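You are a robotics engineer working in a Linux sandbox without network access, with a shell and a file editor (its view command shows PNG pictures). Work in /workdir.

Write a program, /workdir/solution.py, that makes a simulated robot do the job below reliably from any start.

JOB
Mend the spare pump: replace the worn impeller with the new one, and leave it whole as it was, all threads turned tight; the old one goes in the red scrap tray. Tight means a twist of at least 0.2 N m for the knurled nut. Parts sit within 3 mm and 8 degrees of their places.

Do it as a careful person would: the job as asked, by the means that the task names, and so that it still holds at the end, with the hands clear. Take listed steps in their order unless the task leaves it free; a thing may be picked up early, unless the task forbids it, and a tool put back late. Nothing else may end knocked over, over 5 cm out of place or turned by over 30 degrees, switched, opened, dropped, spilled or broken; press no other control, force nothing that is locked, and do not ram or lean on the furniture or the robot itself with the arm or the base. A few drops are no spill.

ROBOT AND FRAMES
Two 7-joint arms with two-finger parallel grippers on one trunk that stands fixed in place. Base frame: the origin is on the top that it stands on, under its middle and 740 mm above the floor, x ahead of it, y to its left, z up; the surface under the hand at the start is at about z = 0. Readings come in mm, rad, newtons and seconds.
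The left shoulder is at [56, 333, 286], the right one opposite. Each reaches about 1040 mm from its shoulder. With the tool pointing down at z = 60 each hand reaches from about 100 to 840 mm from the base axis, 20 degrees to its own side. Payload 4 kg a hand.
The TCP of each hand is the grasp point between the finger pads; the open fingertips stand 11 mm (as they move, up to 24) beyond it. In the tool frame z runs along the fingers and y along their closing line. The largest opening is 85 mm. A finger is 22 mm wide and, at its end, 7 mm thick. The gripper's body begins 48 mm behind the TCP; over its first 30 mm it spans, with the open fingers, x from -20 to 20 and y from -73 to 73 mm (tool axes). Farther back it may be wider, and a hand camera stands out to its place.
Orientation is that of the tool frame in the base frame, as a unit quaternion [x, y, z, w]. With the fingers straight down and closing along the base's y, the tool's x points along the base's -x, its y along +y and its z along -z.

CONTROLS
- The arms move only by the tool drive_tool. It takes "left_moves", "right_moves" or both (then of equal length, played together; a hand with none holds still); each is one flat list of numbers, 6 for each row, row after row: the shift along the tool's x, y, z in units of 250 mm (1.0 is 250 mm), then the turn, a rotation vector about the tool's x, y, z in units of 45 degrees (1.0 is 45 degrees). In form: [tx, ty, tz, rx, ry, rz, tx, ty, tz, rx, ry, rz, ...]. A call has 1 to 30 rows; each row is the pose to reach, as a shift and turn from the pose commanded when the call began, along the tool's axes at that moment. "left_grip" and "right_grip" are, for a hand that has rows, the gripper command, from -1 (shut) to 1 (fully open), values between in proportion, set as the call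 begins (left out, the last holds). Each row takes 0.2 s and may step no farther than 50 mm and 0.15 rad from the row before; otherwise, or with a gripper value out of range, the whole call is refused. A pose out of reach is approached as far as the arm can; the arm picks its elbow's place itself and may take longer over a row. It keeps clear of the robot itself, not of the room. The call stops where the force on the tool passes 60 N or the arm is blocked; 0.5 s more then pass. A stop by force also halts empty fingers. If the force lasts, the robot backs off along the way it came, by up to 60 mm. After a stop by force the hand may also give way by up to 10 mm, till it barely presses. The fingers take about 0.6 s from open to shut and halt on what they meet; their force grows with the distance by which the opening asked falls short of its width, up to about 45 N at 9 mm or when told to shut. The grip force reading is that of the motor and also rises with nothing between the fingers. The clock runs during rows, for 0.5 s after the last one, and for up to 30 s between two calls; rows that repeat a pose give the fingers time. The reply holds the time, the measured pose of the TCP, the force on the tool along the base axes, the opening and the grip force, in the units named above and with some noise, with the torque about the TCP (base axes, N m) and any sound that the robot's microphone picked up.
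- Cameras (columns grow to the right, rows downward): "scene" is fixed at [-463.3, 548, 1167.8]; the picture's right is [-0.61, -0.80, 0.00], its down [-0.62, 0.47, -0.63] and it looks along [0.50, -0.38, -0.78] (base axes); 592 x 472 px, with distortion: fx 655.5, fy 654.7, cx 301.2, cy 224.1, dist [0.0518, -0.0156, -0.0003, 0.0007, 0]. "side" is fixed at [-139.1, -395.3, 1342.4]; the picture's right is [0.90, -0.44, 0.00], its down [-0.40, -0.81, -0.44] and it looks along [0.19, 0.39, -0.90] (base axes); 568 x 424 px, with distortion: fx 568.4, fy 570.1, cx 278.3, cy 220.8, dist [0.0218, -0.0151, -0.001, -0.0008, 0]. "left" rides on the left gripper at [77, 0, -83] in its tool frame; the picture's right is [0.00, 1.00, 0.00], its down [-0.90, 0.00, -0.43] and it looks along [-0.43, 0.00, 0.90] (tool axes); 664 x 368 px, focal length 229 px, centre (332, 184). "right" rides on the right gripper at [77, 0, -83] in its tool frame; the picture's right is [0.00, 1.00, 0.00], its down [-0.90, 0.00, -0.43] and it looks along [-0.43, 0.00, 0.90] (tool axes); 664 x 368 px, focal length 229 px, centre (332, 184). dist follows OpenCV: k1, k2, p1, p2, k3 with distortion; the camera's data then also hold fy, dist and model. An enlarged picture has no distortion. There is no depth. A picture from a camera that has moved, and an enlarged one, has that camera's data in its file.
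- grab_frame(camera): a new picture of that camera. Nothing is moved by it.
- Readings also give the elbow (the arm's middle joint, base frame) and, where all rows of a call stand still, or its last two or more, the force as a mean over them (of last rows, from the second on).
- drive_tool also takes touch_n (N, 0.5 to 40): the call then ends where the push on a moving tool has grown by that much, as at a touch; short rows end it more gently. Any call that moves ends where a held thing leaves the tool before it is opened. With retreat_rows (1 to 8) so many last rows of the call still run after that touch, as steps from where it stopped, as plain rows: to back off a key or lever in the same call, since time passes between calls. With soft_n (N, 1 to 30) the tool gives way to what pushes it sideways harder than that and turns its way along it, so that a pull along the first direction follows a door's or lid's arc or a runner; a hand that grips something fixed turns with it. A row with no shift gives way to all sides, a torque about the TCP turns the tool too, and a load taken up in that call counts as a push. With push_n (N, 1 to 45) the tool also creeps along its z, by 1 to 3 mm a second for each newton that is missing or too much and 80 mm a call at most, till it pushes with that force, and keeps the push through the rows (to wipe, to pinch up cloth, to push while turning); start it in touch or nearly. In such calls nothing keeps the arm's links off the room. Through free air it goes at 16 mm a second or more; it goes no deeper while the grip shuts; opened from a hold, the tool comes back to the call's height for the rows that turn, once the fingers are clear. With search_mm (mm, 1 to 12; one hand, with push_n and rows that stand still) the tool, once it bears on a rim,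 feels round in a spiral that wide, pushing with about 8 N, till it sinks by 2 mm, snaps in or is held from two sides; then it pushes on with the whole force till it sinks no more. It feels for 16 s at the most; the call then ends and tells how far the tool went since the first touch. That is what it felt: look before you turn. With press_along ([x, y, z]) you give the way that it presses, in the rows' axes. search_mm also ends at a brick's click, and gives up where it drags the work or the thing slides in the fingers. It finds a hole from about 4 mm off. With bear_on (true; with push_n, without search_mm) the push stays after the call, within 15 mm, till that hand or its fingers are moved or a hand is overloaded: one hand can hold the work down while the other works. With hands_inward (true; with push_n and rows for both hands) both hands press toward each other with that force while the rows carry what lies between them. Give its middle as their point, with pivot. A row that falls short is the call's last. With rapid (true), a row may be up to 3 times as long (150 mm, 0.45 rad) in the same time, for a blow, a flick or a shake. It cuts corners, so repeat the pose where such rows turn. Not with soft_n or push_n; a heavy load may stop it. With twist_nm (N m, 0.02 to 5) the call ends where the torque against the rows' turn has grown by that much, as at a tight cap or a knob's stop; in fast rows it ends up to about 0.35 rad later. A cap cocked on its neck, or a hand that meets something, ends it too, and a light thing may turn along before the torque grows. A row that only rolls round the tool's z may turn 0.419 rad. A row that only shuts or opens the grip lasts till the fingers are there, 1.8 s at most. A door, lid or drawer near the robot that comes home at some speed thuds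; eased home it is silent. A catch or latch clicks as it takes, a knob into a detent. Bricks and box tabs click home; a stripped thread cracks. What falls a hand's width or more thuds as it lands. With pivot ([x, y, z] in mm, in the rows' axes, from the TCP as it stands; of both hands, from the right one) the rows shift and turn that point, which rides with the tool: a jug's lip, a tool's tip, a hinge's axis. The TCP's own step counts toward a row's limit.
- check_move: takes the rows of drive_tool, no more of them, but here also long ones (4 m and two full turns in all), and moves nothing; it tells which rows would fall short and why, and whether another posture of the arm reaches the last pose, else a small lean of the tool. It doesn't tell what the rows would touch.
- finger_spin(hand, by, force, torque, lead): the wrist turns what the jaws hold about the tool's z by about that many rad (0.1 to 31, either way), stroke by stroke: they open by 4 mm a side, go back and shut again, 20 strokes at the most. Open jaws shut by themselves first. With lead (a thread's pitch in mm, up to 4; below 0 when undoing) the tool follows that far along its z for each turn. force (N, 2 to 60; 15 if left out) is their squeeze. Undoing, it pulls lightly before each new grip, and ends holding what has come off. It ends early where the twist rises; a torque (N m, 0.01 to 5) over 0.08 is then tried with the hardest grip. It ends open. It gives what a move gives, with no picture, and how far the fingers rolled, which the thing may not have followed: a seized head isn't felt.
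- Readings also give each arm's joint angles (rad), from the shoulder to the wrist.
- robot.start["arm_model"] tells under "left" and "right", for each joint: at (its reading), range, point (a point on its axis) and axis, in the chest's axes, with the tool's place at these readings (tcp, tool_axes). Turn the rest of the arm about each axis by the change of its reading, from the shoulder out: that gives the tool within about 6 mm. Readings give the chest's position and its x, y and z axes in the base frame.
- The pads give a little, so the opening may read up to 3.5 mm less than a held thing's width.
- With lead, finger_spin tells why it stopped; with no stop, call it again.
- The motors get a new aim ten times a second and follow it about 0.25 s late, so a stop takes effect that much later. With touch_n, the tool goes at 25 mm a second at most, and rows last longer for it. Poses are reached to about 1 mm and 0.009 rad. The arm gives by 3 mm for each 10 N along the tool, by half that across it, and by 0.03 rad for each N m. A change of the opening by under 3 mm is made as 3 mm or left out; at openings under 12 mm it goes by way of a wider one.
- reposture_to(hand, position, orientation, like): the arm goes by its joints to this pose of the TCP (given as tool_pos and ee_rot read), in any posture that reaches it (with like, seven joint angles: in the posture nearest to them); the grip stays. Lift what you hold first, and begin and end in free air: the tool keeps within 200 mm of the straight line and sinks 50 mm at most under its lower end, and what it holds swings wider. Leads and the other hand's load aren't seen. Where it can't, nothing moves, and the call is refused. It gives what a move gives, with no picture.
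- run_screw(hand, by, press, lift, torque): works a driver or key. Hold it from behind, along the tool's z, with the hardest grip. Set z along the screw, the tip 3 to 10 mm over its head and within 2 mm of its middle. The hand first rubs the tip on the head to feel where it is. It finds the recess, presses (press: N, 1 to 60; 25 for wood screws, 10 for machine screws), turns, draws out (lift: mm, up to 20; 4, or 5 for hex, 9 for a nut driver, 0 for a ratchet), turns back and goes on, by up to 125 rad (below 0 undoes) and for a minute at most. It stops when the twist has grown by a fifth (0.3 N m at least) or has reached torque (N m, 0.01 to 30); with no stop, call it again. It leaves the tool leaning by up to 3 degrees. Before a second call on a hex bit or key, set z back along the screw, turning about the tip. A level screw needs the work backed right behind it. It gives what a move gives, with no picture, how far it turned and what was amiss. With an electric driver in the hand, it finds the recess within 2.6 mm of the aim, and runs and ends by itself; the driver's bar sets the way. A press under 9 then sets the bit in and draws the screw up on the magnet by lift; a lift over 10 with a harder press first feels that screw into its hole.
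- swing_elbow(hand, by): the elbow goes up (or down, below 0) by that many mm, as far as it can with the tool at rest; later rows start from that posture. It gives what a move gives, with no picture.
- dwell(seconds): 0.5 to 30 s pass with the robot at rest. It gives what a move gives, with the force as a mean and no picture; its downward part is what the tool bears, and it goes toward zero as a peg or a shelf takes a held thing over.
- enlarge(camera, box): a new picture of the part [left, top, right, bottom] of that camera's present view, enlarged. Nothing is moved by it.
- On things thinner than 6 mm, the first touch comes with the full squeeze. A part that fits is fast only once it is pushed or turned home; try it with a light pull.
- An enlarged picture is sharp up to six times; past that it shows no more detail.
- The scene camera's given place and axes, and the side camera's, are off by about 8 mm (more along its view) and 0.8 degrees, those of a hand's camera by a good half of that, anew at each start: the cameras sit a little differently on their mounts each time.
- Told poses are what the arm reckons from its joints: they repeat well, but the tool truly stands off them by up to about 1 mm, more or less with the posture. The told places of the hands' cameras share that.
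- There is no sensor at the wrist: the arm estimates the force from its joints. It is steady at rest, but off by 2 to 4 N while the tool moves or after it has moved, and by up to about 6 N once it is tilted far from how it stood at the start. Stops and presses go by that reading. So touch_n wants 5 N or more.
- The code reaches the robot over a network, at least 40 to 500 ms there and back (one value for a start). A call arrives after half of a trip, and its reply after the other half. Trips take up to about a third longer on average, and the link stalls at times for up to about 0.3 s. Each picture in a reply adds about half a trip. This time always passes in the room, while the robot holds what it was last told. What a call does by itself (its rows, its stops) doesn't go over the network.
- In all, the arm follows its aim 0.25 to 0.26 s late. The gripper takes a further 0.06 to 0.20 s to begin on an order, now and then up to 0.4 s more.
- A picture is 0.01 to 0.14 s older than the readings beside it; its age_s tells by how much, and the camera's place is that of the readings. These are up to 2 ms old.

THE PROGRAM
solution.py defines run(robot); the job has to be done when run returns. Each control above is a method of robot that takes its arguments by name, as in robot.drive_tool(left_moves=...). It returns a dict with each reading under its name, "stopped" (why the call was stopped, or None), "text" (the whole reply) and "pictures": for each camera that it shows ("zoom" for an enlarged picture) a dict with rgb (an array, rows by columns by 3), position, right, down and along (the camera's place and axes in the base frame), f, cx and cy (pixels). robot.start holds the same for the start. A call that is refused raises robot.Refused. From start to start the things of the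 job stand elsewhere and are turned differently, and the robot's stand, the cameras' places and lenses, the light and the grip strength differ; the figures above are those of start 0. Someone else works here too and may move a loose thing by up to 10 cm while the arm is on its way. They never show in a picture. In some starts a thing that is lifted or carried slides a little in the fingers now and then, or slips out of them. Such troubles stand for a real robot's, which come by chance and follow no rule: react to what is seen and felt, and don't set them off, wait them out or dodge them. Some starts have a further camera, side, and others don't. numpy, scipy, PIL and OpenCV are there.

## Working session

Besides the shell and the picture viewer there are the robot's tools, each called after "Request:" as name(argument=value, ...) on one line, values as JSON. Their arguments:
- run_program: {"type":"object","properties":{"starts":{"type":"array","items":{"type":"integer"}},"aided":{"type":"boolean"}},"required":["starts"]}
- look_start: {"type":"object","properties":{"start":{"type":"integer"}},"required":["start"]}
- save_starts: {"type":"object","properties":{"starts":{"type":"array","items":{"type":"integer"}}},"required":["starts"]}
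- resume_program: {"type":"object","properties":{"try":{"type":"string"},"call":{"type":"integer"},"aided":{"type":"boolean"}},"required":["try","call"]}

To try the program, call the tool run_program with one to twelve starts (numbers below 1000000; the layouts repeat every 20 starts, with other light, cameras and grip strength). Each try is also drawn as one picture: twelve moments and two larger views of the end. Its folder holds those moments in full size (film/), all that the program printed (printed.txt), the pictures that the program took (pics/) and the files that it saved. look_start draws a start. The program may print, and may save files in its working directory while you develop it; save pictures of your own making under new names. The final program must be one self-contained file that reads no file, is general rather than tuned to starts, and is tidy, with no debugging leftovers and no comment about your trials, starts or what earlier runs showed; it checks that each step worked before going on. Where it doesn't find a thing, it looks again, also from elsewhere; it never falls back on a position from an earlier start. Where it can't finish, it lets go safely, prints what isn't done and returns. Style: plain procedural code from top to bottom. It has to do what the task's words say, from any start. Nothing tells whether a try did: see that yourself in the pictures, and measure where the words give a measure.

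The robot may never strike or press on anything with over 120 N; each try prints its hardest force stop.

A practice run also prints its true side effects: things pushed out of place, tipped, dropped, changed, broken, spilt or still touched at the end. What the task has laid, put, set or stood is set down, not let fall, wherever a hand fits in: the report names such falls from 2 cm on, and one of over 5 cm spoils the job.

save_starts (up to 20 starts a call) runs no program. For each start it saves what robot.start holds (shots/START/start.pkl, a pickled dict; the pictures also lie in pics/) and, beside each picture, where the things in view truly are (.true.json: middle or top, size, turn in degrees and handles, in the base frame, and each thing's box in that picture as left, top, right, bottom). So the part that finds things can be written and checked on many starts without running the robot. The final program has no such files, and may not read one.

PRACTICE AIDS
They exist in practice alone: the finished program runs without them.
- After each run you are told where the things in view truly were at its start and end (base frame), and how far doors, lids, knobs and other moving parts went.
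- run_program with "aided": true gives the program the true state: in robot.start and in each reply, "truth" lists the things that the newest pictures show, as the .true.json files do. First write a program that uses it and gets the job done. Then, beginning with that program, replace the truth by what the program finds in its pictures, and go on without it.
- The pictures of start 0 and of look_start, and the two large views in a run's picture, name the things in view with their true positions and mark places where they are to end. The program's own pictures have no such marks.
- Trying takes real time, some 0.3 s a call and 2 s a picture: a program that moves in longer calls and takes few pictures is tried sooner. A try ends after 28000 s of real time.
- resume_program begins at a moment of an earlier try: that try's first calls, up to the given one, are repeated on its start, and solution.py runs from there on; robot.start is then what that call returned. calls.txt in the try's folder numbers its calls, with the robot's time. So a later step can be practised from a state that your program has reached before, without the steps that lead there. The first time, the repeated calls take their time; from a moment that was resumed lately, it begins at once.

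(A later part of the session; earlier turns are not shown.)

Request:
run_program(starts=[10,1,2,7,9,11,17,3], aided=true)

```text
start 10: the program ran to its end; ended at 133 s after 44 calls; force stops 0; side effects: none; picture: runs/014_start10/film.png
truly, at the start (base frame, mm): new impeller middle [199.0, 274.0, 13.0], turned 133.0 degrees; wear plate middle [210.0, 50.0, 53.0], turned -90.0 degrees; pump cover middle [200.0, 50.0, 66.0], turned -90.0 degrees; knurled nut middle [237.0, 3.0, 63.0], turned -90.0 degrees; knurled nut middle [237.0, 97.0, 63.0], turned -90.0 degrees; knurled nut middle [156.0, 50.0, 63.0], turned -90.0 degrees; worn impeller middle [210.0, 50.0, 45.0], turned -90.0 degrees; red scrap tray top [190.0, -220.0, 4.0], turned -90.0 degrees; parts box middle [560.0, 490.0, 58.0], turned -85.0 degrees; leaflet middle [499.0, 160.0, 133.0], turned -90.0 degrees; scrap tray middle [190.0, -220.0, 15.0], turned -90.0 degrees
truly, at the end (base frame, mm): new impeller middle [199.0, 274.0, 13.0], turned 133.0 degrees; wear plate middle [210.0, 50.0, 53.0], turned -90.0 degrees; pump cover middle [200.0, 50.0, 66.0], turned -90.0 degrees; knurled nut middle [237.0, 3.0, 63.0], turned -90.0 degrees; knurled nut middle [237.0, 97.0, 63.0], turned -90.0 degrees; knurled nut middle [156.0, 50.0, 63.0], turned -90.0 degrees; worn impeller middle [210.0, 50.0, 45.0], turned -90.0 degrees; red scrap tray top [190.0, -220.0, 4.0], turned -90.0 degrees
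185. 547. 450.] -119.9 t 78.6 [184.7 547.1 450.1] yaw -120.0 tilt [0.1 0.1] F [1.0, 0.2, 0.5] Tz -0.08 w 85.1 j3/7 0.04 -0.002  
   like [-1.05 -0.14  0.    1.53  0.    1.75 -0.  ] [-1.005 -0.143  0.04   1.531  0.005  1.752 -0.002]
hop [ 330. -220.  380.] -180.0 t 83.9 [ 330.1 -220.2  380.8] yaw -180.0 tilt [ 0.  -0.1] F [1.8, -1.5, 0.0] Tz 0.03 w 85.1 j3/7 -0.051 -0.379  
   like [ 0.39 -0.05  0.    1.68  0.    1.52 -0.39] [ 0.328 -0.051 -0.051  1.672 -0.002  1.52  -0.379]
hop [210.  50. 200.] 128.1 t 90.1 [209.9  49.9 199.9] yaw 128.0 tilt [ 0.  -0.3] F [3.3, -0.6, 0.8] Tz 0.09 w 85.1 j3/7 -0.019 -2.107  
   like [ 1.19  0.35  0.    1.8   0.    0.99 -2.1 ] [ 1.178  0.356 -0.019  1.791  0.009  1.    -2.107]
hop [210.  50. 200.] -111.5 t 97.2 [210.1  49.5 200.5] yaw -111.8 tilt [ 0.2 -0. ] F [0.4, -0.6, -0.7] Tz -0.15 w 85.1 j3/7 -0.035 -0.019  
   like [1.19 0.35 0.   1.8  0.   0.99 0.  ] [ 1.168  0.351 -0.035  1.794  0.019  0.995 -0.019]
hop [210.  50. 200.] 8.8 t 104.2 [209.8  49.9 199.9] yaw 8.7 tilt [-0.1  0.2] F [1.7, -1.5, -0.2] Tz 0.11 w 85.1 j3/7 -0.079 2.072  
   like [1.19 0.35 0.   1.8  0.   0.99 2.1 ] [ 1.131  0.354 -0.079  1.796  0.03   0.991  2.072]
hop [210.  50. 125.] 26.0 t 106.1 [210.   49.5 124.8] yaw 25.9 tilt [-0.2 -0.2] F [1.0, -0.2, 0.8] Tz 0.04 w 85.1 j3/7 -0.056 2.368  
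   like [1.19 0.47 0.   1.91 0.   0.77 2.4 ] [ 1.15   0.473 -0.056  1.902  0.035  0.771  2.368]
hop [210.  50. 125.] -65.7 t 111.7 [210.2  49.7 124.7] yaw -65.9 tilt [-0.1  0.1] F [0.7, -1.1, -1.2] Tz 0.23 w 85.1 j3/7 -0.002 0.803  
   like [1.19 0.47 0.   1.91 0.   0.77 0.8 ] [ 1.189  0.469 -0.002  1.908 -0.002  0.764  0.803]
hop [210.  50. 125.] -157.4 t 117.3 [209.9  50.  125. ] yaw -157.2 tilt [-0.   0.2] F [1.2, -1.2, -0.3] Tz 0.16 w 85.1 j3/7 -0.003 -0.792  
   like [ 1.19  0.47  0.    1.91  0.    0.77 -0.8 ] [ 1.187  0.468 -0.003  1.908 -0.002  0.763 -0.792]
hop [210.  50. 125.] 110.9 t 123.0 [210.   49.7 124.8] yaw 110.9 tilt [0.1 0.1] F [1.0, -0.4, 0.2] Tz 0.01 w 85.1 j3/7 0.021 -2.384  
   like [ 1.19  0.47  0.    1.91  0.    0.77 -2.4 ] [ 1.208  0.468  0.021  1.908 -0.012  0.763 -2.384]
go [210.  50. 330.] t 125.0 [209.9  49.6 330.2] yaw 111.0 tilt [0.1 0.1] F [1.0, -0.1, -0.5] Tz 0.02 w 85.1 j3/7 0.026 -2.389  
hop [ 185. -547.  450.] 119.9 t 132.7 [ 185.  -547.3  449.7] yaw 120.2 tilt [ 0.3 -0. ] F [3.0, -1.8, -0.1] Tz 0.07 w 85.1 j3/7 0.087 -0.009  
   like [-1.05 -0.14  0.    1.53  0.    1.75  0.  ] [-0.949 -0.143  0.087  1.532  0.009  1.751 -0.009]

start 1: the program ran to its end; ended at 112 s after 36 calls; force stops 0; side effects: none; picture: runs/014_start1/film.png
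truly, at the start (base frame, mm): new impeller middle [51.0, 122.0, 13.0], turned -166.0 degrees; wear plate middle [160.0, 200.0, 53.0], turned -90.0 degrees; pump cover middle [150.0, 200.0, 66.0], turned -90.0 degrees; knurled nut middle [187.0, 153.0, 63.0], turned -90.0 degrees; knurled nut middle [187.0, 247.0, 63.0], turned -90.0 degrees; knurled nut middle [106.0, 200.0, 63.0], turned -90.0 degrees; worn impeller middle [160.0, 200.0, 45.0], turned -90.0 degrees; red scrap tray top [140.0, -70.0, 4.0], turned -90.0 degrees; parts box middle [510.0, 640.0, 58.0], turned -85.0 degrees; leaflet middle [462.0, 185.0, 133.0], turned -81.0 degrees; scrap tray middle [140.0, -70.0, 15.0], turned -90.0 degrees
truly, at the end (base frame, mm): new impeller middle [51.0, 122.0, 13.0], turned -166.0 degrees; wear plate middle [160.0, 200.0, 53.0], turned -90.0 degrees; pump cover middle [150.0, 200.0, 66.0], turned -90.0 degrees; knurled nut middle [187.0, 153.0, 63.0], turned -90.0 degrees; knurled nut middle [187.0, 247.0, 63.0], turned -90.0 degrees; knurled nut middle [106.0, 200.0, 63.0], turned -90.0 degrees; worn impeller middle [160.0, 200.0, 45.0], turned -90.0 degrees; red scrap tray top [140.0, -70.0, 4.0], turned -90.0 degrees
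. 547. 450.] -119.9 t 58.2 [184.6 547.  449.8] yaw -119.9 tilt [ 0.1 -0.2] F [1.3, -0.1, -0.2] Tz -0.02 w 85.1 j3/7 0.087 -0.01  
   like [-1.05 -0.14  0.    1.53  0.    1.75 -0.  ] [-0.949 -0.143  0.087  1.532  0.009  1.754 -0.01 ]
hop [ 330. -220.  380.] -180.0 t 62.7 [ 329.8 -219.4  380.3] yaw -179.8 tilt [ 0.  -0.1] F [-0.3, 0.6, -0.1] Tz -0.01 w 85.1 j3/7 -0.169 -0.37  
   like [ 0.39 -0.05  0.    1.68  0.    1.52 -0.39] [ 0.204 -0.049 -0.169  1.67  -0.007  1.52  -0.37 ]
hop [160. 200. 200.] 139.0 t 68.8 [160.4 199.8 200.2] yaw 138.8 tilt [-0.1  0. ] F [-0.4, -0.2, 0.0] Tz -0.05 w 85.1 j3/7 -0.017 -2.107  
   like [ 1.38  0.63  0.    1.32  0.    1.19 -2.1 ] [ 1.37   0.628 -0.017  1.323  0.009  1.19  -2.107]
hop [160. 200. 200.] -100.7 t 75.8 [160.2 200.1 200.2] yaw -100.7 tilt [ 0.1 -0.1] F [0.4, -0.7, 0.1] Tz -0.17 w 85.1 j3/7 -0.033 -0.014  
   like [1.38 0.63 0.   1.32 0.   1.19 0.  ] [ 1.363  0.63  -0.033  1.319  0.023  1.192 -0.014]
hop [160. 200. 200.] 19.6 t 82.8 [159.6 199.8 199.7] yaw 19.6 tilt [-0.2  0.2] F [0.0, -0.3, 0.1] Tz -0.02 w 85.1 j3/7 -0.047 2.082  
   like [1.38 0.63 0.   1.32 0.   1.19 2.1 ] [ 1.353  0.628 -0.047  1.325  0.026  1.187  2.082]
hop [160. 200. 125.] 36.8 t 84.5 [160.8 200.2 125. ] yaw 36.7 tilt [-0.1 -0.1] F [-0.6, -1.2, 0.2] Tz 0.13 w 85.1 j3/7 -0.051 2.372  
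   like [1.38 0.71 0.   1.43 0.   1.   2.4 ] [ 1.351  0.717 -0.051  1.422  0.038  1.007  2.372]
hop [160. 200. 125.] -54.8 t 90.1 [160.4 200.  124.8] yaw -54.8 tilt [-0.2 -0.2] F [-0.6, 0.0, 0.0] Tz -0.05 w 85.1 j3/7 -0.024 0.791  
   like [1.38 0.71 0.   1.43 0.   1.   0.8 ] [ 1.365  0.714 -0.024  1.428  0.016  1.002  0.791]
hop [160. 200. 125.] -146.5 t 95.6 [160.4 200.  125.2] yaw -146.8 tilt [-0.   0.1] F [0.8, -0.7, 0.6] Tz 0.13 w 85.1 j3/7 -0.003 -0.801  
   like [ 1.38  0.71  0.    1.43  0.    1.   -0.8 ] [ 1.377  0.712 -0.003  1.431  0.002  0.998 -0.801]
hop [160. 200. 125.] 121.8 t 101.1 [159.7 200.3 124.9] yaw 122.0 tilt [0.2 0.1] F [0.8, -0.5, 0.0] Tz 0.27 w 85.1 j3/7 0.009 -2.393  
   like [ 1.38  0.71  0.    1.43  0.    1.   -2.4 ] [ 1.388  0.71   0.009  1.433 -0.003  0.995 -2.393]
go [160. 200. 330.] t 103.0 [160.4 199.7 330.9] yaw 122.0 tilt [0.2 0.3] F [0.3, -0.2, 0.5] Tz 0.04 w 85.1 j3/7 0.024 -2.386  
hop [ 185. -547.  450.] 119.9 t 111.7 [ 185.1 -547.   449.7] yaw 120.0 tilt [-0.  -0.3] F [0.1, -0.4, -0.7] Tz 0.11 w 85.1 j3/7 0.054 -0.007  
   like [-1.05 -0.14  0.    1.53  0.    1.75  0.  ] [-0.984 -0.145  0.054  1.532  0.009  1.751 -0.007]

start 2: the program ran to its end; ended at 135 s after 44 calls; force stops 0; side effects: none; picture: runs/014_start2/film.png
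truly, at the start (base frame, mm): new impeller middle [205.0, 98.0, 13.0], turned -63.0 degrees; wear plate middle [260.0, -200.0, 53.0], turned -90.0 degrees; pump cover middle [250.0, -200.0, 66.0], turned -90.0 degrees; knurled nut middle [287.0, -247.0, 63.0], turned -90.0 degrees; knurled nut middle [287.0, -153.0, 63.0], turned -90.0 degrees; knurled nut middle [206.0, -200.0, 63.0], turned -90.0 degrees; worn impeller middle [260.0, -200.0, 45.0], turned -90.0 degrees; red scrap tray top [240.0, -470.0, 4.0], turned -90.0 degrees; thread tape middle [620.0, -680.0, 8.0], turned -90.0 degrees; leaflet middle [568.0, -264.0, 133.0], turned -100.0 degrees; scrap tray middle [240.0, -470.0, 15.0], turned -90.0 degrees
truly, at the end (base frame, mm): new impeller middle [205.0, 98.0, 13.0], turned -63.0 degrees; wear plate middle [260.0, -200.0, 53.0], turned -90.0 degrees; pump cover middle [250.0, -200.0, 66.0], turned -90.0 degrees; knurled nut middle [287.0, -247.0, 63.0], turned -90.0 degrees; knurled nut middle [287.0, -153.0, 63.0], turned -90.0 degrees; knurled nut middle [206.0, -200.0, 63.0], turned -90.0 degrees; worn impeller middle [260.0, -200.0, 45.0], turned -90.0 degrees; red scrap tray top [240.0, -470.0, 4.0], turned -90.0 degrees
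1 j3/7 0.061 -0.01  
   like [-1.05 -0.14  0.    1.53  0.    1.75 -0.  ] [-0.974 -0.14   0.061  1.527  0.009  1.756 -0.01 ]
hop [ 330. -220.  380.] -180.0 t 84.7 [ 330.1 -220.   380.5] yaw 179.8 tilt [-0.2  0. ] F [-0.8, -0.8, -0.1] Tz -0.01 w 85.1 j3/7 -0.157 -0.375  
   like [ 0.39 -0.05  0.    1.68  0.    1.52 -0.39] [ 0.215 -0.047 -0.157  1.669 -0.009  1.522 -0.375]
hop [ 260. -200.  200.] 92.7 t 91.1 [ 260.7 -199.9  199.6] yaw 92.8 tilt [ 0.  -0.3] F [-0.4, 0.0, -0.2] Tz -0.01 w 85.1 j3/7 -0.305 -2.096  
   like [ 0.58 -0.02  0.    2.26  0.    0.89 -2.1 ] [ 0.267 -0.003 -0.305  2.253  0.003  0.894 -2.096]
hop [ 260. -200.  200.] -147.0 t 98.3 [ 260.  -200.2  199.7] yaw -147.1 tilt [-0.2 -0.1] F [0.5, -0.8, -0.2] Tz 0.02 w 85.1 j3/7 -0.291 0.014  
   like [ 0.58 -0.02  0.    2.26  0.    0.89  0.  ] [ 0.272 -0.003 -0.291  2.253 -0.005  0.895  0.014]
hop [ 260. -200.  200.] -26.7 t 105.6 [ 259.8 -199.9  199.9] yaw -26.8 tilt [0. 0.] F [0.5, 0.4, 0.9] Tz -0.08 w 85.1 j3/7 -0.278 2.105  
   like [ 0.58 -0.02  0.    2.26  0.    0.89  2.1 ] [ 2.900e-01 -9.000e-03 -2.780e-01  2.257e+00 -2.000e-03  8.920e-01
  2.105e+00]
hop [ 260. -200.  125.] -9.5 t 107.9 [ 259.5 -200.   125. ] yaw -9.6 tilt [0.  0.2] F [0.0, 0.3, 0.0] Tz -0.01 w 85.1 j3/7 -0.012 2.403  
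   like [0.58 0.17 0.   2.41 0.   0.56 2.4 ] [ 0.559  0.168 -0.012  2.412  0.     0.559  2.403]
hop [ 260. -200.  125.] -101.1 t 113.7 [ 259.6 -200.2  125.2] yaw -101.1 tilt [0. 0.] F [-0.1, -0.2, -0.8] Tz -0.08 w 85.1 j3/7 0.016 0.812  
   like [0.58 0.17 0.   2.41 0.   0.56 0.8 ] [ 0.585  0.169  0.016  2.41  -0.005  0.562  0.812]
hop [ 260. -200.  125.] 167.2 t 119.5 [ 259.9 -200.3  125.1] yaw 167.1 tilt [ 0.1 -0. ] F [-0.1, 0.6, -0.5] Tz -0.19 w 85.1 j3/7 0.01 -0.799  
   like [ 0.58  0.17  0.    2.41  0.    0.56 -0.8 ] [ 5.810e-01  1.690e-01  1.000e-02  2.412e+00  2.000e-03  5.600e-01
 -7.990e-01]
hop [ 260. -200.  125.] 75.5 t 125.3 [ 259.9 -200.1  125.1] yaw 75.5 tilt [0.2 0.1] F [0.5, 0.6, 0.1] Tz -0.13 w 85.1 j3/7 0.033 -2.382  
   like [ 0.58  0.17  0.    2.41  0.    0.56 -2.4 ] [ 0.599  0.166  0.033  2.416 -0.01   0.557 -2.382]
go [ 260. -200.  330.] t 127.3 [ 259.5 -200.   330.2] yaw 75.4 tilt [0.1 0.2] F [1.1, -0.1, -0.3] Tz -0.39 w 85.1 j3/7 0.012 -2.398  
hop [ 185. -547.  450.] 119.9 t 135.1 [ 184.5 -547.   450.1] yaw 119.7 tilt [ 0. -0.] F [0.0, 0.7, 0.7] Tz -0.09 w 85.1 j3/7 0.044 -0.007  
   like [-1.05 -0.14  0.    1.53  0.    1.75  0.  ] [-1.    -0.141  0.044  1.529  0.007  1.754 -0.007]

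start 7: the program ran to its end; ended at 132 s after 44 calls; force stops 0; side effects: none; picture: runs/014_start7/film.png
truly, at the start (base frame, mm): new impeller middle [567.0, 372.0, 13.0], turned -170.0 degrees; wear plate middle [290.0, 134.0, 53.0], turned -135.0 degrees; pump cover middle [283.0, 141.0, 66.0], turned -135.0 degrees; knurled nut middle [276.0, 82.0, 63.0], turned -135.0 degrees; knurled nut middle [342.0, 148.0, 63.0], turned -135.0 degrees; knurled nut middle [252.0, 173.0, 63.0], turned -135.0 degrees; worn impeller middle [290.0, 134.0, 45.0], turned -135.0 degrees; red scrap tray top [209.0, 260.0, 4.0], turned 135.0 degrees; leaflet middle [512.0, -48.0, 133.0], turned -128.0 degrees
truly, at the end (base frame, mm): new impeller middle [567.0, 372.0, 13.0], turned -170.0 degrees; wear plate middle [290.0, 134.0, 53.0], turned -135.0 degrees; pump cover middle [283.0, 141.0, 66.0], turned -135.0 degrees; knurled nut middle [276.0, 82.0, 63.0], turned -135.0 degrees; knurled nut middle [342.0, 148.0, 63.0], turned -135.0 degrees; knurled nut middle [252.0, 173.0, 63.0], turned -135.0 degrees; worn impeller middle [290.0, 134.0, 45.0], turned -135.0 degrees; red scrap tray top [209.0, 260.0, 4.0], turned 135.0 degrees
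 [185. 547. 450.] -119.9 t 77.1 [185.3 547.  449.8] yaw -120.0 tilt [0. 0.] F [1.4, -0.4, 0.1] Tz 0.02 w 85.2 j3/7 0.056 -0.007  
   like [-1.05 -0.14  0.    1.53  0.    1.75 -0.  ] [-0.981 -0.141  0.056  1.531  0.009  1.752 -0.007]
hop [ 330. -220.  380.] -180.0 t 81.9 [ 330.  -220.   379.8] yaw 179.9 tilt [0.1 0.2] F [-0.7, -2.3, -0.7] Tz 0.05 w 85.2 j3/7 -0.154 -0.368  
   like [ 0.39 -0.05  0.    1.68  0.    1.52 -0.39] [ 0.215 -0.052 -0.154  1.676 -0.01   1.515 -0.368]
hop [290. 134. 200.] 123.3 t 88.3 [289.5 133.7 199.9] yaw 123.1 tilt [ 0. -0.] F [0.0, -2.1, -0.6] Tz 0.05 w 85.2 j3/7 0.014 -2.094  
   like [ 1.11  0.58  0.    1.41  0.    1.15 -2.1 ] [ 1.117  0.579  0.014  1.412 -0.007  1.15  -2.094]
hop [290. 134. 200.] -116.4 t 95.5 [290.9 133.8 200. ] yaw -116.2 tilt [ 0.  -0.3] F [-1.0, -3.7, 0.2] Tz 0.01 w 85.2 j3/7 -0.033 -0.01  
   like [1.11 0.58 0.   1.41 0.   1.15 0.  ] [ 1.087  0.585 -0.033  1.405  0.021  1.155 -0.01 ]
hop [290. 134. 200.] 4.0 t 102.7 [290.  134.4 200.1] yaw 3.7 tilt [-0.1  0.2] F [-1.0, -2.7, 0.2] Tz 0.1 w 85.2 j3/7 -0.061 2.072  
   like [1.11 0.58 0.   1.41 0.   1.15 2.1 ] [ 1.07   0.583 -0.061  1.408  0.033  1.15   2.072]
hop [290. 134. 125.] 21.1 t 104.9 [289.5 133.8 124.6] yaw 21.0 tilt [ 0.2 -0.1] F [-2.0, -2.9, 0.1] Tz 0.05 w 85.2 j3/7 -0.003 2.391  
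   like [1.11 0.67 0.   1.52 0.   0.96 2.4 ] [ 1.108  0.668 -0.003  1.518  0.007  0.953  2.391]
hop [290. 134. 125.] -70.5 t 110.8 [290.4 134.2 125.2] yaw -70.5 tilt [-0.2 -0. ] F [0.7, -1.9, 1.5] Tz 0.02 w 85.2 j3/7 -0.024 0.791  
   like [1.11 0.67 0.   1.52 0.   0.96 0.8 ] [ 1.091  0.672 -0.024  1.511  0.017  0.96   0.791]
hop [290. 134. 125.] -162.2 t 116.6 [289.9 133.8 124.8] yaw -162.2 tilt [-0.1  0.1] F [0.9, -2.7, -0.1] Tz -0.13 w 85.2 j3/7 0.007 -0.791  
   like [ 1.11  0.67  0.    1.52  0.    0.96 -0.8 ] [ 1.112  0.668  0.007  1.517 -0.007  0.956 -0.791]
hop [290. 134. 125.] 106.1 t 122.4 [289.3 133.7 125.3] yaw 106.1 tilt [0.1 0.2] F [-0.5, -2.2, -0.8] Tz -0.06 w 85.2 j3/7 0.038 -2.377  
   like [ 1.11  0.67  0.    1.52  0.    0.96 -2.4 ] [ 1.133  0.665  0.038  1.524 -0.028  0.951 -2.377]
go [290. 134. 330.] t 124.4 [290.3 133.4 330.2] yaw 106.0 tilt [0.3 0.2] F [-1.9, -2.8, -1.3] Tz 0.04 w 85.2 j3/7 0.061 -2.377  
hop [ 185. -547.  450.] 119.9 t 132.1 [ 184.9 -546.8  450.1] yaw 119.9 tilt [-0.3  0.2] F [-0.6, -0.3, -0.1] Tz -0.02 w 85.2 j3/7 0.056 -0.01  
   like [-1.05 -0.14  0.    1.53  0.    1.75  0.  ] [-0.979 -0.14   0.056  1.527  0.012  1.758 -0.01 ]

start 9: the program ran to its end; ended at 133 s after 44 calls; force stops 0; side effects: none; picture: runs/014_start9/film.png
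truly, at the start (base frame, mm): new impeller middle [297.0, 102.0, 13.0], turned 48.0 degrees; wear plate middle [325.0, -170.0, 53.0], turned -45.0 degrees; pump cover middle [318.0, -177.0, 66.0], turned -45.0 degrees; knurled nut middle [377.0, -184.0, 63.0], turned -45.0 degrees; knurled nut middle [311.0, -118.0, 63.0], turned -45.0 degrees; knurled nut middle [287.0, -208.0, 63.0], turned -45.0 degrees; worn impeller middle [325.0, -170.0, 45.0], turned -45.0 degrees; red scrap tray top [502.0, -375.0, 4.0], turned -45.0 degrees; scrap tray middle [502.0, -375.0, 15.0], turned -45.0 degrees; leaflet middle [573.0, -28.0, 133.0], turned -55.0 degrees
truly, at the end (base frame, mm): new impeller middle [297.0, 102.0, 13.0], turned 48.0 degrees; wear plate middle [325.0, -170.0, 53.0], turned -45.0 degrees; pump cover middle [318.0, -177.0, 66.0], turned -45.0 degrees; knurled nut middle [377.0, -184.0, 63.0], turned -45.0 degrees; knurled nut middle [311.0, -118.0, 63.0], turned -45.0 degrees; knurled nut middle [287.0, -208.0, 63.0], turned -45.0 degrees; worn impeller middle [325.0, -170.0, 45.0], turned -45.0 degrees; red scrap tray top [502.0, -375.0, 4.0], turned -45.0 degrees; parts box middle [262.0, 389.0, 58.0], turned -40.0 degrees
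 -0.3] F [-0.1, -0.1, 0.1] Tz 0.07 w 85.2 j3/7 0.061 -0.002  
   like [-1.05 -0.14  0.    1.53  0.    1.75 -0.  ] [-0.981 -0.14   0.061  1.529  0.007  1.756 -0.002]
hop [ 330. -220.  380.] -180.0 t 82.6 [ 329.9 -220.   380.1] yaw -179.9 tilt [0.1 0. ] F [1.4, 0.0, -0.5] Tz -0.07 w 85.2 j3/7 -0.028 -0.379  
   like [ 0.39 -0.05  0.    1.68  0.    1.52 -0.39] [ 0.353 -0.054 -0.028  1.677 -0.002  1.517 -0.379]
hop [ 325. -170.  200.] 90.8 t 89.1 [ 325.2 -169.9  199.7] yaw 90.9 tilt [-0.1  0.1] F [0.7, 0.5, -0.7] Tz -0.01 w 85.2 j3/7 -0.058 -2.103  
   like [ 0.54  0.15  0.    2.08  0.    0.91 -2.1 ] [ 0.485  0.15  -0.058  2.082  0.009  0.911 -2.103]
hop [ 325. -170.  200.] -148.9 t 96.4 [ 325.  -169.9  199.7] yaw -149.1 tilt [ 0.2 -0.2] F [0.3, 0.2, -0.5] Tz -0.1 w 85.2 j3/7 -0.072 -0.021  
   like [0.54 0.15 0.   2.08 0.   0.91 0.  ] [ 0.48   0.148 -0.072  2.082  0.017  0.911 -0.021]
hop [ 325. -170.  200.] -28.6 t 103.6 [ 324.8 -169.9  199.8] yaw -28.7 tilt [0. 0.] F [-0.1, -0.4, -1.4] Tz -0.01 w 85.2 j3/7 -0.054 2.087  
   like [0.54 0.15 0.   2.08 0.   0.91 2.1 ] [ 0.492  0.148 -0.054  2.084  0.01   0.909  2.087]
hop [ 325. -170.  125.] -11.4 t 105.8 [ 325.3 -169.8  124.9] yaw -11.4 tilt [0.  0.2] F [1.5, 0.4, -0.4] Tz 0.06 w 85.2 j3/7 0.0 2.414  
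   like [0.54 0.3  0.   2.21 0.   0.63 2.4 ] [ 0.534  0.298  0.     2.211 -0.005  0.63   2.414]
hop [ 325. -170.  125.] -103.0 t 111.7 [ 325.1 -169.9  124.8] yaw -102.7 tilt [-0.2  0. ] F [1.2, 0.2, -0.3] Tz -0.1 w 85.2 j3/7 -0.002 0.817  
   like [0.54 0.3  0.   2.21 0.   0.63 0.8 ] [ 5.340e-01  3.000e-01 -2.000e-03  2.208e+00 -5.000e-03  6.350e-01
  8.170e-01]
hop [ 325. -170.  125.] 165.3 t 117.5 [ 324.8 -169.8  124.8] yaw 165.3 tilt [-0.1  0.2] F [1.2, 0.4, -0.3] Tz -0.07 w 85.2 j3/7 0.005 -0.784  
   like [ 0.54  0.3   0.    2.21  0.    0.63 -0.8 ] [ 0.541  0.298  0.005  2.213 -0.009  0.63  -0.784]
hop [ 325. -170.  125.] 73.6 t 123.4 [ 325.2 -169.8  124.6] yaw 73.5 tilt [0.3 0. ] F [1.1, 0.4, -0.8] Tz 0.03 w 85.2 j3/7 0.063 -2.365  
   like [ 0.54  0.3   0.    2.21  0.    0.63 -2.4 ] [ 0.59   0.297  0.063  2.215 -0.031  0.627 -2.365]
go [ 325. -170.  330.] t 125.4 [ 324.5 -170.6  330.4] yaw 73.6 tilt [0.4 0.3] F [0.6, 1.0, -1.0] Tz -0.15 w 85.2 j3/7 0.065 -2.395  
hop [ 185. -547.  450.] 119.9 t 133.2 [ 185.  -546.6  450.4] yaw 119.9 tilt [-0.1  0.1] F [0.4, 1.6, -1.0] Tz -0.09 w 85.2 j3/7 0.061 -0.012  
   like [-1.05 -0.14  0.    1.53  0.    1.75  0.  ] [-0.974 -0.141  0.061  1.529  0.01   1.756 -0.012]

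start 11: the program ran to its end; ended at 113 s after 36 calls; force stops 0; side effects: none; picture: runs/014_start11/film.png
truly, at the start (base frame, mm): new impeller middle [318.0, 496.0, 13.0], turned -111.0 degrees; wear plate middle [210.0, 250.0, 53.0], turned -90.0 degrees; pump cover middle [200.0, 250.0, 66.0], turned -90.0 degrees; knurled nut middle [237.0, 203.0, 63.0], turned -90.0 degrees; knurled nut middle [237.0, 297.0, 63.0], turned -90.0 degrees; knurled nut middle [156.0, 250.0, 63.0], turned -90.0 degrees; worn impeller middle [210.0, 250.0, 45.0], turned -90.0 degrees; red scrap tray top [190.0, -20.0, 4.0], turned -90.0 degrees; parts box middle [560.0, 690.0, 58.0], turned -85.0 degrees; leaflet middle [543.0, 247.0, 133.0], turned -91.0 degrees; scrap tray middle [190.0, -20.0, 15.0], turned -90.0 degrees
truly, at the end (base frame, mm): new impeller middle [318.0, 496.0, 13.0], turned -111.0 degrees; wear plate middle [210.0, 250.0, 53.0], turned -90.0 degrees; pump cover middle [200.0, 250.0, 66.0], turned -90.0 degrees; knurled nut middle [237.0, 203.0, 63.0], turned -90.0 degrees; knurled nut middle [237.0, 297.0, 63.0], turned -90.0 degrees; knurled nut middle [156.0, 250.0, 63.0], turned -90.0 degrees; worn impeller middle [210.0, 250.0, 45.0], turned -90.0 degrees; red scrap tray top [190.0, -20.0, 4.0], turned -90.0 degrees
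hop [185. 547. 450.] -119.9 t 57.9 [184.9 547.5 449.7] yaw -119.6 tilt [ 0.1 -0.1] F [1.0, -0.7, -1.0] Tz 0.03 w 85.3 j3/7 0.035 -0.005  
   like [-1.05 -0.14  0.    1.53  0.    1.75 -0.  ] [-1.012 -0.14   0.035  1.529  0.003  1.754 -0.005]
hop [ 330. -220.  380.] -180.0 t 62.4 [ 329.6 -220.4  380. ] yaw -179.8 tilt [ 0.  -0.3] F [0.2, 0.8, -0.5] Tz -0.06 w 85.3 j3/7 -0.038 -0.38  
   like [ 0.39 -0.05  0.    1.68  0.    1.52 -0.39] [ 0.346 -0.051 -0.038  1.676  0.003  1.52  -0.38 ]
hop [210. 250. 200.] 135.2 t 68.7 [209.9 250.  200. ] yaw 135.2 tilt [0.1 0.1] F [-0.6, 1.1, -0.7] Tz 0.04 w 85.3 j3/7 0.009 -2.094  
   like [ 1.32  0.77  0.    1.04  0.    1.32 -2.1 ] [ 1.319  0.773  0.009  1.047 -0.005  1.319 -2.094]
hop [210. 250. 200.] -104.5 t 75.8 [209.6 250.1 199.8] yaw -104.5 tilt [ 0.3 -0. ] F [-0.8, 0.1, -0.6] Tz 0.04 w 85.3 j3/7 -0.024 -0.014  
   like [1.32 0.77 0.   1.04 0.   1.32 0.  ] [ 1.307  0.777 -0.024  1.042  0.023  1.323 -0.014]
hop [210. 250. 200.] 15.8 t 82.8 [209.9 250.2 200. ] yaw 15.6 tilt [0.1 0.1] F [-0.1, 1.1, -0.2] Tz 0.11 w 85.3 j3/7 -0.047 2.077  
   like [1.32 0.77 0.   1.04 0.   1.32 2.1 ] [ 1.293  0.775 -0.047  1.044  0.035  1.321  2.077]
hop [210. 250. 125.] 33.0 t 84.8 [210.8 249.8 124.4] yaw 33.1 tilt [-0.  -0.3] F [-1.3, 0.2, 0.3] Tz -0.04 w 85.3 j3/7 -0.005 2.402  
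   like [1.32 0.84 0.   1.16 0.   1.14 2.4 ] [ 1.312  0.845 -0.005  1.157  0.005  1.145  2.402]
hop [210. 250. 125.] -58.7 t 90.5 [209.6 249.7 125.1] yaw -58.7 tilt [-0.3  0. ] F [-0.4, 0.4, -0.6] Tz 0.08 w 85.3 j3/7 0.007 0.808  
   like [1.32 0.84 0.   1.16 0.   1.14 0.8 ] [ 1.318  0.841  0.007  1.161 -0.009  1.141  0.808]
hop [210. 250. 125.] -150.3 t 96.2 [210.2 250.3 125.1] yaw -150.3 tilt [-0.1  0.1] F [0.6, 0.2, -0.1] Tz -0.02 w 85.3 j3/7 0.007 -0.791  
   like [ 1.32  0.84  0.    1.16  0.    1.14 -0.8 ] [ 1.318  0.841  0.007  1.162 -0.009  1.138 -0.791]
hop [210. 250. 125.] 118.0 t 101.8 [210.4 250.3 124.8] yaw 118.2 tilt [0.2 0. ] F [-0.6, 0.8, -0.5] Tz -0.08 w 85.3 j3/7 0.028 -2.382  
   like [ 1.32  0.84  0.    1.16  0.    1.14 -2.4 ] [ 1.33   0.84   0.028  1.166 -0.021  1.134 -2.382]
go [210. 250. 330.] t 103.7 [210.3 249.1 330.1] yaw 118.2 tilt [0.1 0.2] F [-0.6, 0.5, -1.8] Tz 0.01 w 85.3 j3/7 0.049 -2.381  
hop [ 185. -547.  450.] 119.9 t 113.4 [ 185.2 -547.   449.8] yaw 120.1 tilt [0.1 0.1] F [0.4, 1.2, -0.5] Tz 0.01 w 85.3 j3/7 0.058 -0.005  
   like [-1.05 -0.14  0.    1.53  0.    1.75  0.  ] [-0.983 -0.141  0.058  1.531  0.007  1.752 -0.005]

start 17: the program ran to its end; ended at 124 s after 44 calls; force stops 0; side effects: none; picture: runs/014_start17/film.png
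truly, at the start (base frame, mm): new impeller middle [268.0, 204.0, 13.0], turned 56.0 degrees; wear plate middle [210.0, 50.0, 53.0], turned -90.0 degrees; pump cover middle [200.0, 50.0, 66.0], turned -90.0 degrees; knurled nut middle [237.0, 3.0, 63.0], turned -90.0 degrees; knurled nut middle [237.0, 97.0, 63.0], turned -90.0 degrees; knurled nut middle [156.0, 50.0, 63.0], turned -90.0 degrees; worn impeller middle [210.0, 50.0, 45.0], turned -90.0 degrees; red scrap tray top [190.0, -220.0, 4.0], turned -90.0 degrees; leaflet middle [495.0, -21.0, 133.0], turned -93.0 degrees; scrap tray middle [190.0, -220.0, 15.0], turned -90.0 degrees; parts box middle [560.0, 490.0, 58.0], turned -85.0 degrees
truly, at the end (base frame, mm): new impeller middle [268.0, 204.0, 13.0], turned 56.0 degrees; wear plate middle [210.0, 50.0, 53.0], turned -90.0 degrees; pump cover middle [200.0, 50.0, 66.0], turned -90.0 degrees; knurled nut middle [237.0, 3.0, 63.0], turned -90.0 degrees; knurled nut middle [237.0, 97.0, 63.0], turned -90.0 degrees; knurled nut middle [156.0, 50.0, 63.0], turned -90.0 degrees; worn impeller middle [210.0, 50.0, 45.0], turned -90.0 degrees; red scrap tray top [190.0, -220.0, 4.0], turned -90.0 degrees
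391  
hop [185. 547. 450.] -119.9 t 72.4 [185.3 546.9 450.3] yaw -120.0 tilt [0.1 0.1] F [0.1, -3.0, -0.9] Tz -0.02 w 85.2 j3/7 0.035 -0.003  
   like [-1.05 -0.14  0.    1.53  0.    1.75 -0.  ] [-1.007 -0.141  0.035  1.529  0.005  1.752 -0.003]
hop [ 330. -220.  380.] -180.0 t 76.8 [ 329.7 -219.7  380.3] yaw 179.8 tilt [-0.  -0.2] F [-0.5, -0.6, 0.1] Tz 0.12 w 85.2 j3/7 -0.141 -0.379  
   like [ 0.39 -0.05  0.    1.68  0.    1.52 -0.39] [ 0.234 -0.049 -0.141  1.67  -0.003  1.52  -0.379]
hop [210.  50. 200.] 128.1 t 82.7 [209.9  49.8 199.6] yaw 128.3 tilt [ 0.1 -0. ] F [-1.8, -1.4, -0.1] Tz 0.12 w 85.2 j3/7 -0.033 -2.11  
   like [ 1.19  0.35  0.    1.8   0.    0.99 -2.1 ] [ 1.168  0.353 -0.033  1.796  0.016  0.991 -2.11 ]
hop [210.  50. 200.] -111.5 t 89.6 [209.9  50.  199.6] yaw -111.6 tilt [ 0.3 -0.1] F [-1.9, 0.4, 0.4] Tz 0.07 w 85.2 j3/7 -0.037 -0.021  
   like [1.19 0.35 0.   1.8  0.   0.99 0.  ] [ 1.168  0.353 -0.037  1.796  0.021  0.991 -0.021]
hop [210.  50. 200.] 8.8 t 96.5 [210.   49.6 199.8] yaw 8.5 tilt [0.1 0.1] F [0.0, 0.2, -0.2] Tz -0.05 w 85.2 j3/7 -0.061 2.073  
   like [1.19 0.35 0.   1.8  0.   0.99 2.1 ] [ 1.145  0.353 -0.061  1.798  0.026  0.99   2.073]
hop [210.  50. 125.] 26.0 t 98.1 [209.7  49.6 124.2] yaw 25.8 tilt [ 0.2 -0.1] F [-1.4, 0.3, 0.5] Tz 0.09 w 85.2 j3/7 -0.059 2.354  
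   like [1.19 0.47 0.   1.91 0.   0.77 2.4 ] [ 1.152  0.473 -0.059  1.908  0.045  0.763  2.354]
hop [210.  50. 125.] -65.7 t 103.5 [210.2  50.2 124.9] yaw -65.4 tilt [-0.2 -0.1] F [-0.3, -1.0, 0.0] Tz -0.1 w 85.2 j3/7 -0.005 0.81  
   like [1.19 0.47 0.   1.91 0.   0.77 0.8 ] [ 1.185  0.471 -0.005  1.902  0.     0.771  0.81 ]
hop [210.  50. 125.] -157.4 t 109.0 [210.   50.4 125. ] yaw -157.3 tilt [0. 0.] F [-0.8, 0.7, 0.1] Tz 0.08 w 85.2 j3/7 0.019 -0.784  
   like [ 1.19  0.47  0.    1.91  0.    0.77 -0.8 ] [ 1.206  0.469  0.019  1.904 -0.012  0.768 -0.784]
hop [210.  50. 125.] 110.9 t 114.4 [209.5  50.1 124.9] yaw 110.8 tilt [-0.   0.2] F [-1.3, 0.7, 0.4] Tz 0.11 w 85.2 j3/7 0.04 -2.372  
   like [ 1.19  0.47  0.    1.91  0.    0.77 -2.4 ] [ 1.222  0.468  0.04   1.908 -0.028  0.764 -2.372]
go [210.  50. 330.] t 116.0 [210.4  49.6 330.1] yaw 110.9 tilt [0.1 0.2] F [-0.3, 0.4, 0.2] Tz 0.03 w 85.2 j3/7 0.049 -2.384  
hop [ 185. -547.  450.] 119.9 t 123.7 [ 185.  -547.1  450.1] yaw 120.1 tilt [0.3 0.1] F [-2.0, -0.4, 0.1] Tz 0.04 w 85.2 j3/7 0.068 -0.005  
   like [-1.05 -0.14  0.    1.53  0.    1.75  0.  ] [-0.972 -0.143  0.068  1.531  0.005  1.752 -0.005]

start 3: the program ran to its end; ended at 139 s after 44 calls; force stops 0; side effects: none; picture: runs/014_start3/film.png
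truly, at the start (base frame, mm): new impeller middle [142.0, 188.0, 13.0], turned 124.0 degrees; wear plate middle [210.0, 50.0, 53.0], turned -90.0 degrees; pump cover middle [200.0, 50.0, 66.0], turned -90.0 degrees; knurled nut middle [237.0, 3.0, 63.0], turned -90.0 degrees; knurled nut middle [237.0, 97.0, 63.0], turned -90.0 degrees; knurled nut middle [156.0, 50.0, 63.0], turned -90.0 degrees; red scrap tray top [190.0, -220.0, 4.0], turned -90.0 degrees; leaflet middle [520.0, -39.0, 133.0], turned -90.0 degrees; parts box middle [560.0, 490.0, 58.0], turned -85.0 degrees; scrap tray middle [190.0, -220.0, 15.0], turned -90.0 degrees
truly, at the end (base frame, mm): new impeller middle [142.0, 188.0, 13.0], turned 124.0 degrees; wear plate middle [210.0, 50.0, 53.0], turned -90.0 degrees; pump cover middle [200.0, 50.0, 66.0], turned -90.0 degrees; knurled nut middle [237.0, 3.0, 63.0], turned -90.0 degrees; knurled nut middle [237.0, 97.0, 63.0], turned -90.0 degrees; knurled nut middle [156.0, 50.0, 63.0], turned -90.0 degrees; worn impeller middle [210.0, 50.0, 45.0], turned -90.0 degrees; red scrap tray top [190.0, -220.0, 4.0], turned -90.0 degrees
 547. 450.] -119.9 t 81.0 [184.9 547.  449.7] yaw -120.1 tilt [-0.   0.3] F [0.7, 0.3, -0.3] Tz -0.07 w 85.1 j3/7 0.077 -0.012  
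   like [-1.05 -0.14  0.    1.53  0.    1.75 -0.  ] [-0.955 -0.145  0.077  1.532  0.012  1.751 -0.012]
hop [ 330. -220.  380.] -180.0 t 86.1 [ 329.6 -219.7  380.2] yaw -179.9 tilt [-0.1 -0.2] F [-1.9, -2.2, -0.5] Tz -0.13 w 85.1 j3/7 -0.063 -0.38  
   like [ 0.39 -0.05  0.    1.68  0.    1.52 -0.39] [ 0.319 -0.051 -0.063  1.674  0.     1.522 -0.38 ]
hop [210.  50. 200.] 128.1 t 93.0 [210.3  50.  199.7] yaw 128.2 tilt [-0.1  0.1] F [-1.4, 1.0, 0.9] Tz 0.13 w 85.1 j3/7 -0.021 -2.101  
   like [ 1.19  0.35  0.    1.8   0.    0.99 -2.1 ] [ 1.175  0.353 -0.021  1.794  0.007  0.995 -2.101]
hop [210.  50. 200.] -111.5 t 100.5 [210.3  50.1 200. ] yaw -111.5 tilt [ 0.2 -0. ] F [-2.0, 1.2, -1.3] Tz -0.11 w 85.1 j3/7 -0.033 -0.014  
   like [1.19 0.35 0.   1.8  0.   0.99 0.  ] [ 1.169  0.353 -0.033  1.792  0.017  0.997 -0.014]
hop [210.  50. 200.] 8.8 t 108.1 [209.9  49.9 199.4] yaw 8.7 tilt [0.1 0.1] F [-0.3, -0.8, -0.3] Tz -0.04 w 85.1 j3/7 -0.068 2.073  
   like [1.19 0.35 0.   1.8  0.   0.99 2.1 ] [ 1.141  0.353 -0.068  1.798  0.028  0.99   2.073]
hop [210.  50. 125.] 26.0 t 110.6 [209.9  50.  124.4] yaw 25.8 tilt [-0.2  0.1] F [-1.6, 0.1, -0.6] Tz 0.0 w 85.1 j3/7 -0.084 2.356  
   like [1.19 0.47 0.   1.91 0.   0.77 2.4 ] [ 1.127  0.475 -0.084  1.904  0.049  0.766  2.356]
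hop [210.  50. 125.] -65.7 t 116.7 [210.4  50.1 125.1] yaw -65.6 tilt [ 0.1 -0.1] F [-2.3, -1.3, 0.4] Tz 0.07 w 85.1 j3/7 0.021 0.817  
   like [1.19 0.47 0.   1.91 0.   0.77 0.8 ] [ 1.208  0.469  0.021  1.904 -0.012  0.768  0.817]
hop [210.  50. 125.] -157.4 t 122.8 [209.8  49.7 125.3] yaw -157.4 tilt [-0.1  0.1] F [-2.2, 0.5, 1.0] Tz 0.0 w 85.1 j3/7 0.01 -0.784  
   like [ 1.19  0.47  0.    1.91  0.    0.77 -0.8 ] [ 1.196  0.468  0.01   1.908 -0.014  0.764 -0.784]
hop [210.  50. 125.] 110.9 t 128.8 [209.7  50.1 125. ] yaw 111.2 tilt [0.1 0.1] F [-1.1, -0.1, -0.3] Tz -0.12 w 85.1 j3/7 0.017 -2.382  
   like [ 1.19  0.47  0.    1.91  0.    0.77 -2.4 ] [ 1.206  0.468  0.017  1.909 -0.01   0.763 -2.382]
go [210.  50. 330.] t 131.2 [210.3  50.  330.3] yaw 111.2 tilt [0.  0.3] F [-2.8, -0.1, -0.6] Tz -0.05 w 85.1 j3/7 0.023 -2.386  
hop [ 185. -547.  450.] 119.9 t 139.1 [ 185.  -546.6  449.8] yaw 120.0 tilt [ 0.1 -0.1] F [1.4, 0.6, -0.6] Tz -0.09 w 85.1 j3/7 0.035 0.0  
   like [-1.05 -0.14  0.    1.53  0.    1.75  0.  ] [-1.011 -0.143  0.035  1.532  0.003  1.751  0.   ]
```

```bash
cd /workdir; ls runs; grep -e refused -e "no post" -e "out of reach" runs/01[4-9]*/printed.txt runs/02*/printed.txt | cut -c1-250
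```

```text
002_start0
003_start0
004_start10
005_start10
006_start10
007_start10
008_start10
009_start10
010_start10
011_start10
012_start10
013_start10
014_start1
014_start10
014_start11
014_start17
014_start2
014_start3
014_start7
014_start9
runs/014_start1/printed.txt:no posture left 125 2.4
runs/014_start1/printed.txt:no posture left 125 0.8
runs/014_start1/printed.txt:no posture left 125 -0.8
runs/014_start1/printed.txt:no posture left 125 -2.4
runs/014_start11/printed.txt:no posture left 125 2.4
runs/014_start11/printed.txt:no posture left 125 0.8
runs/014_start11/printed.txt:no posture left 125 -0.8
runs/014_start11/printed.txt:no posture left 125 -2.4grep: runs/02*/printed.txt: No such file or directory
```

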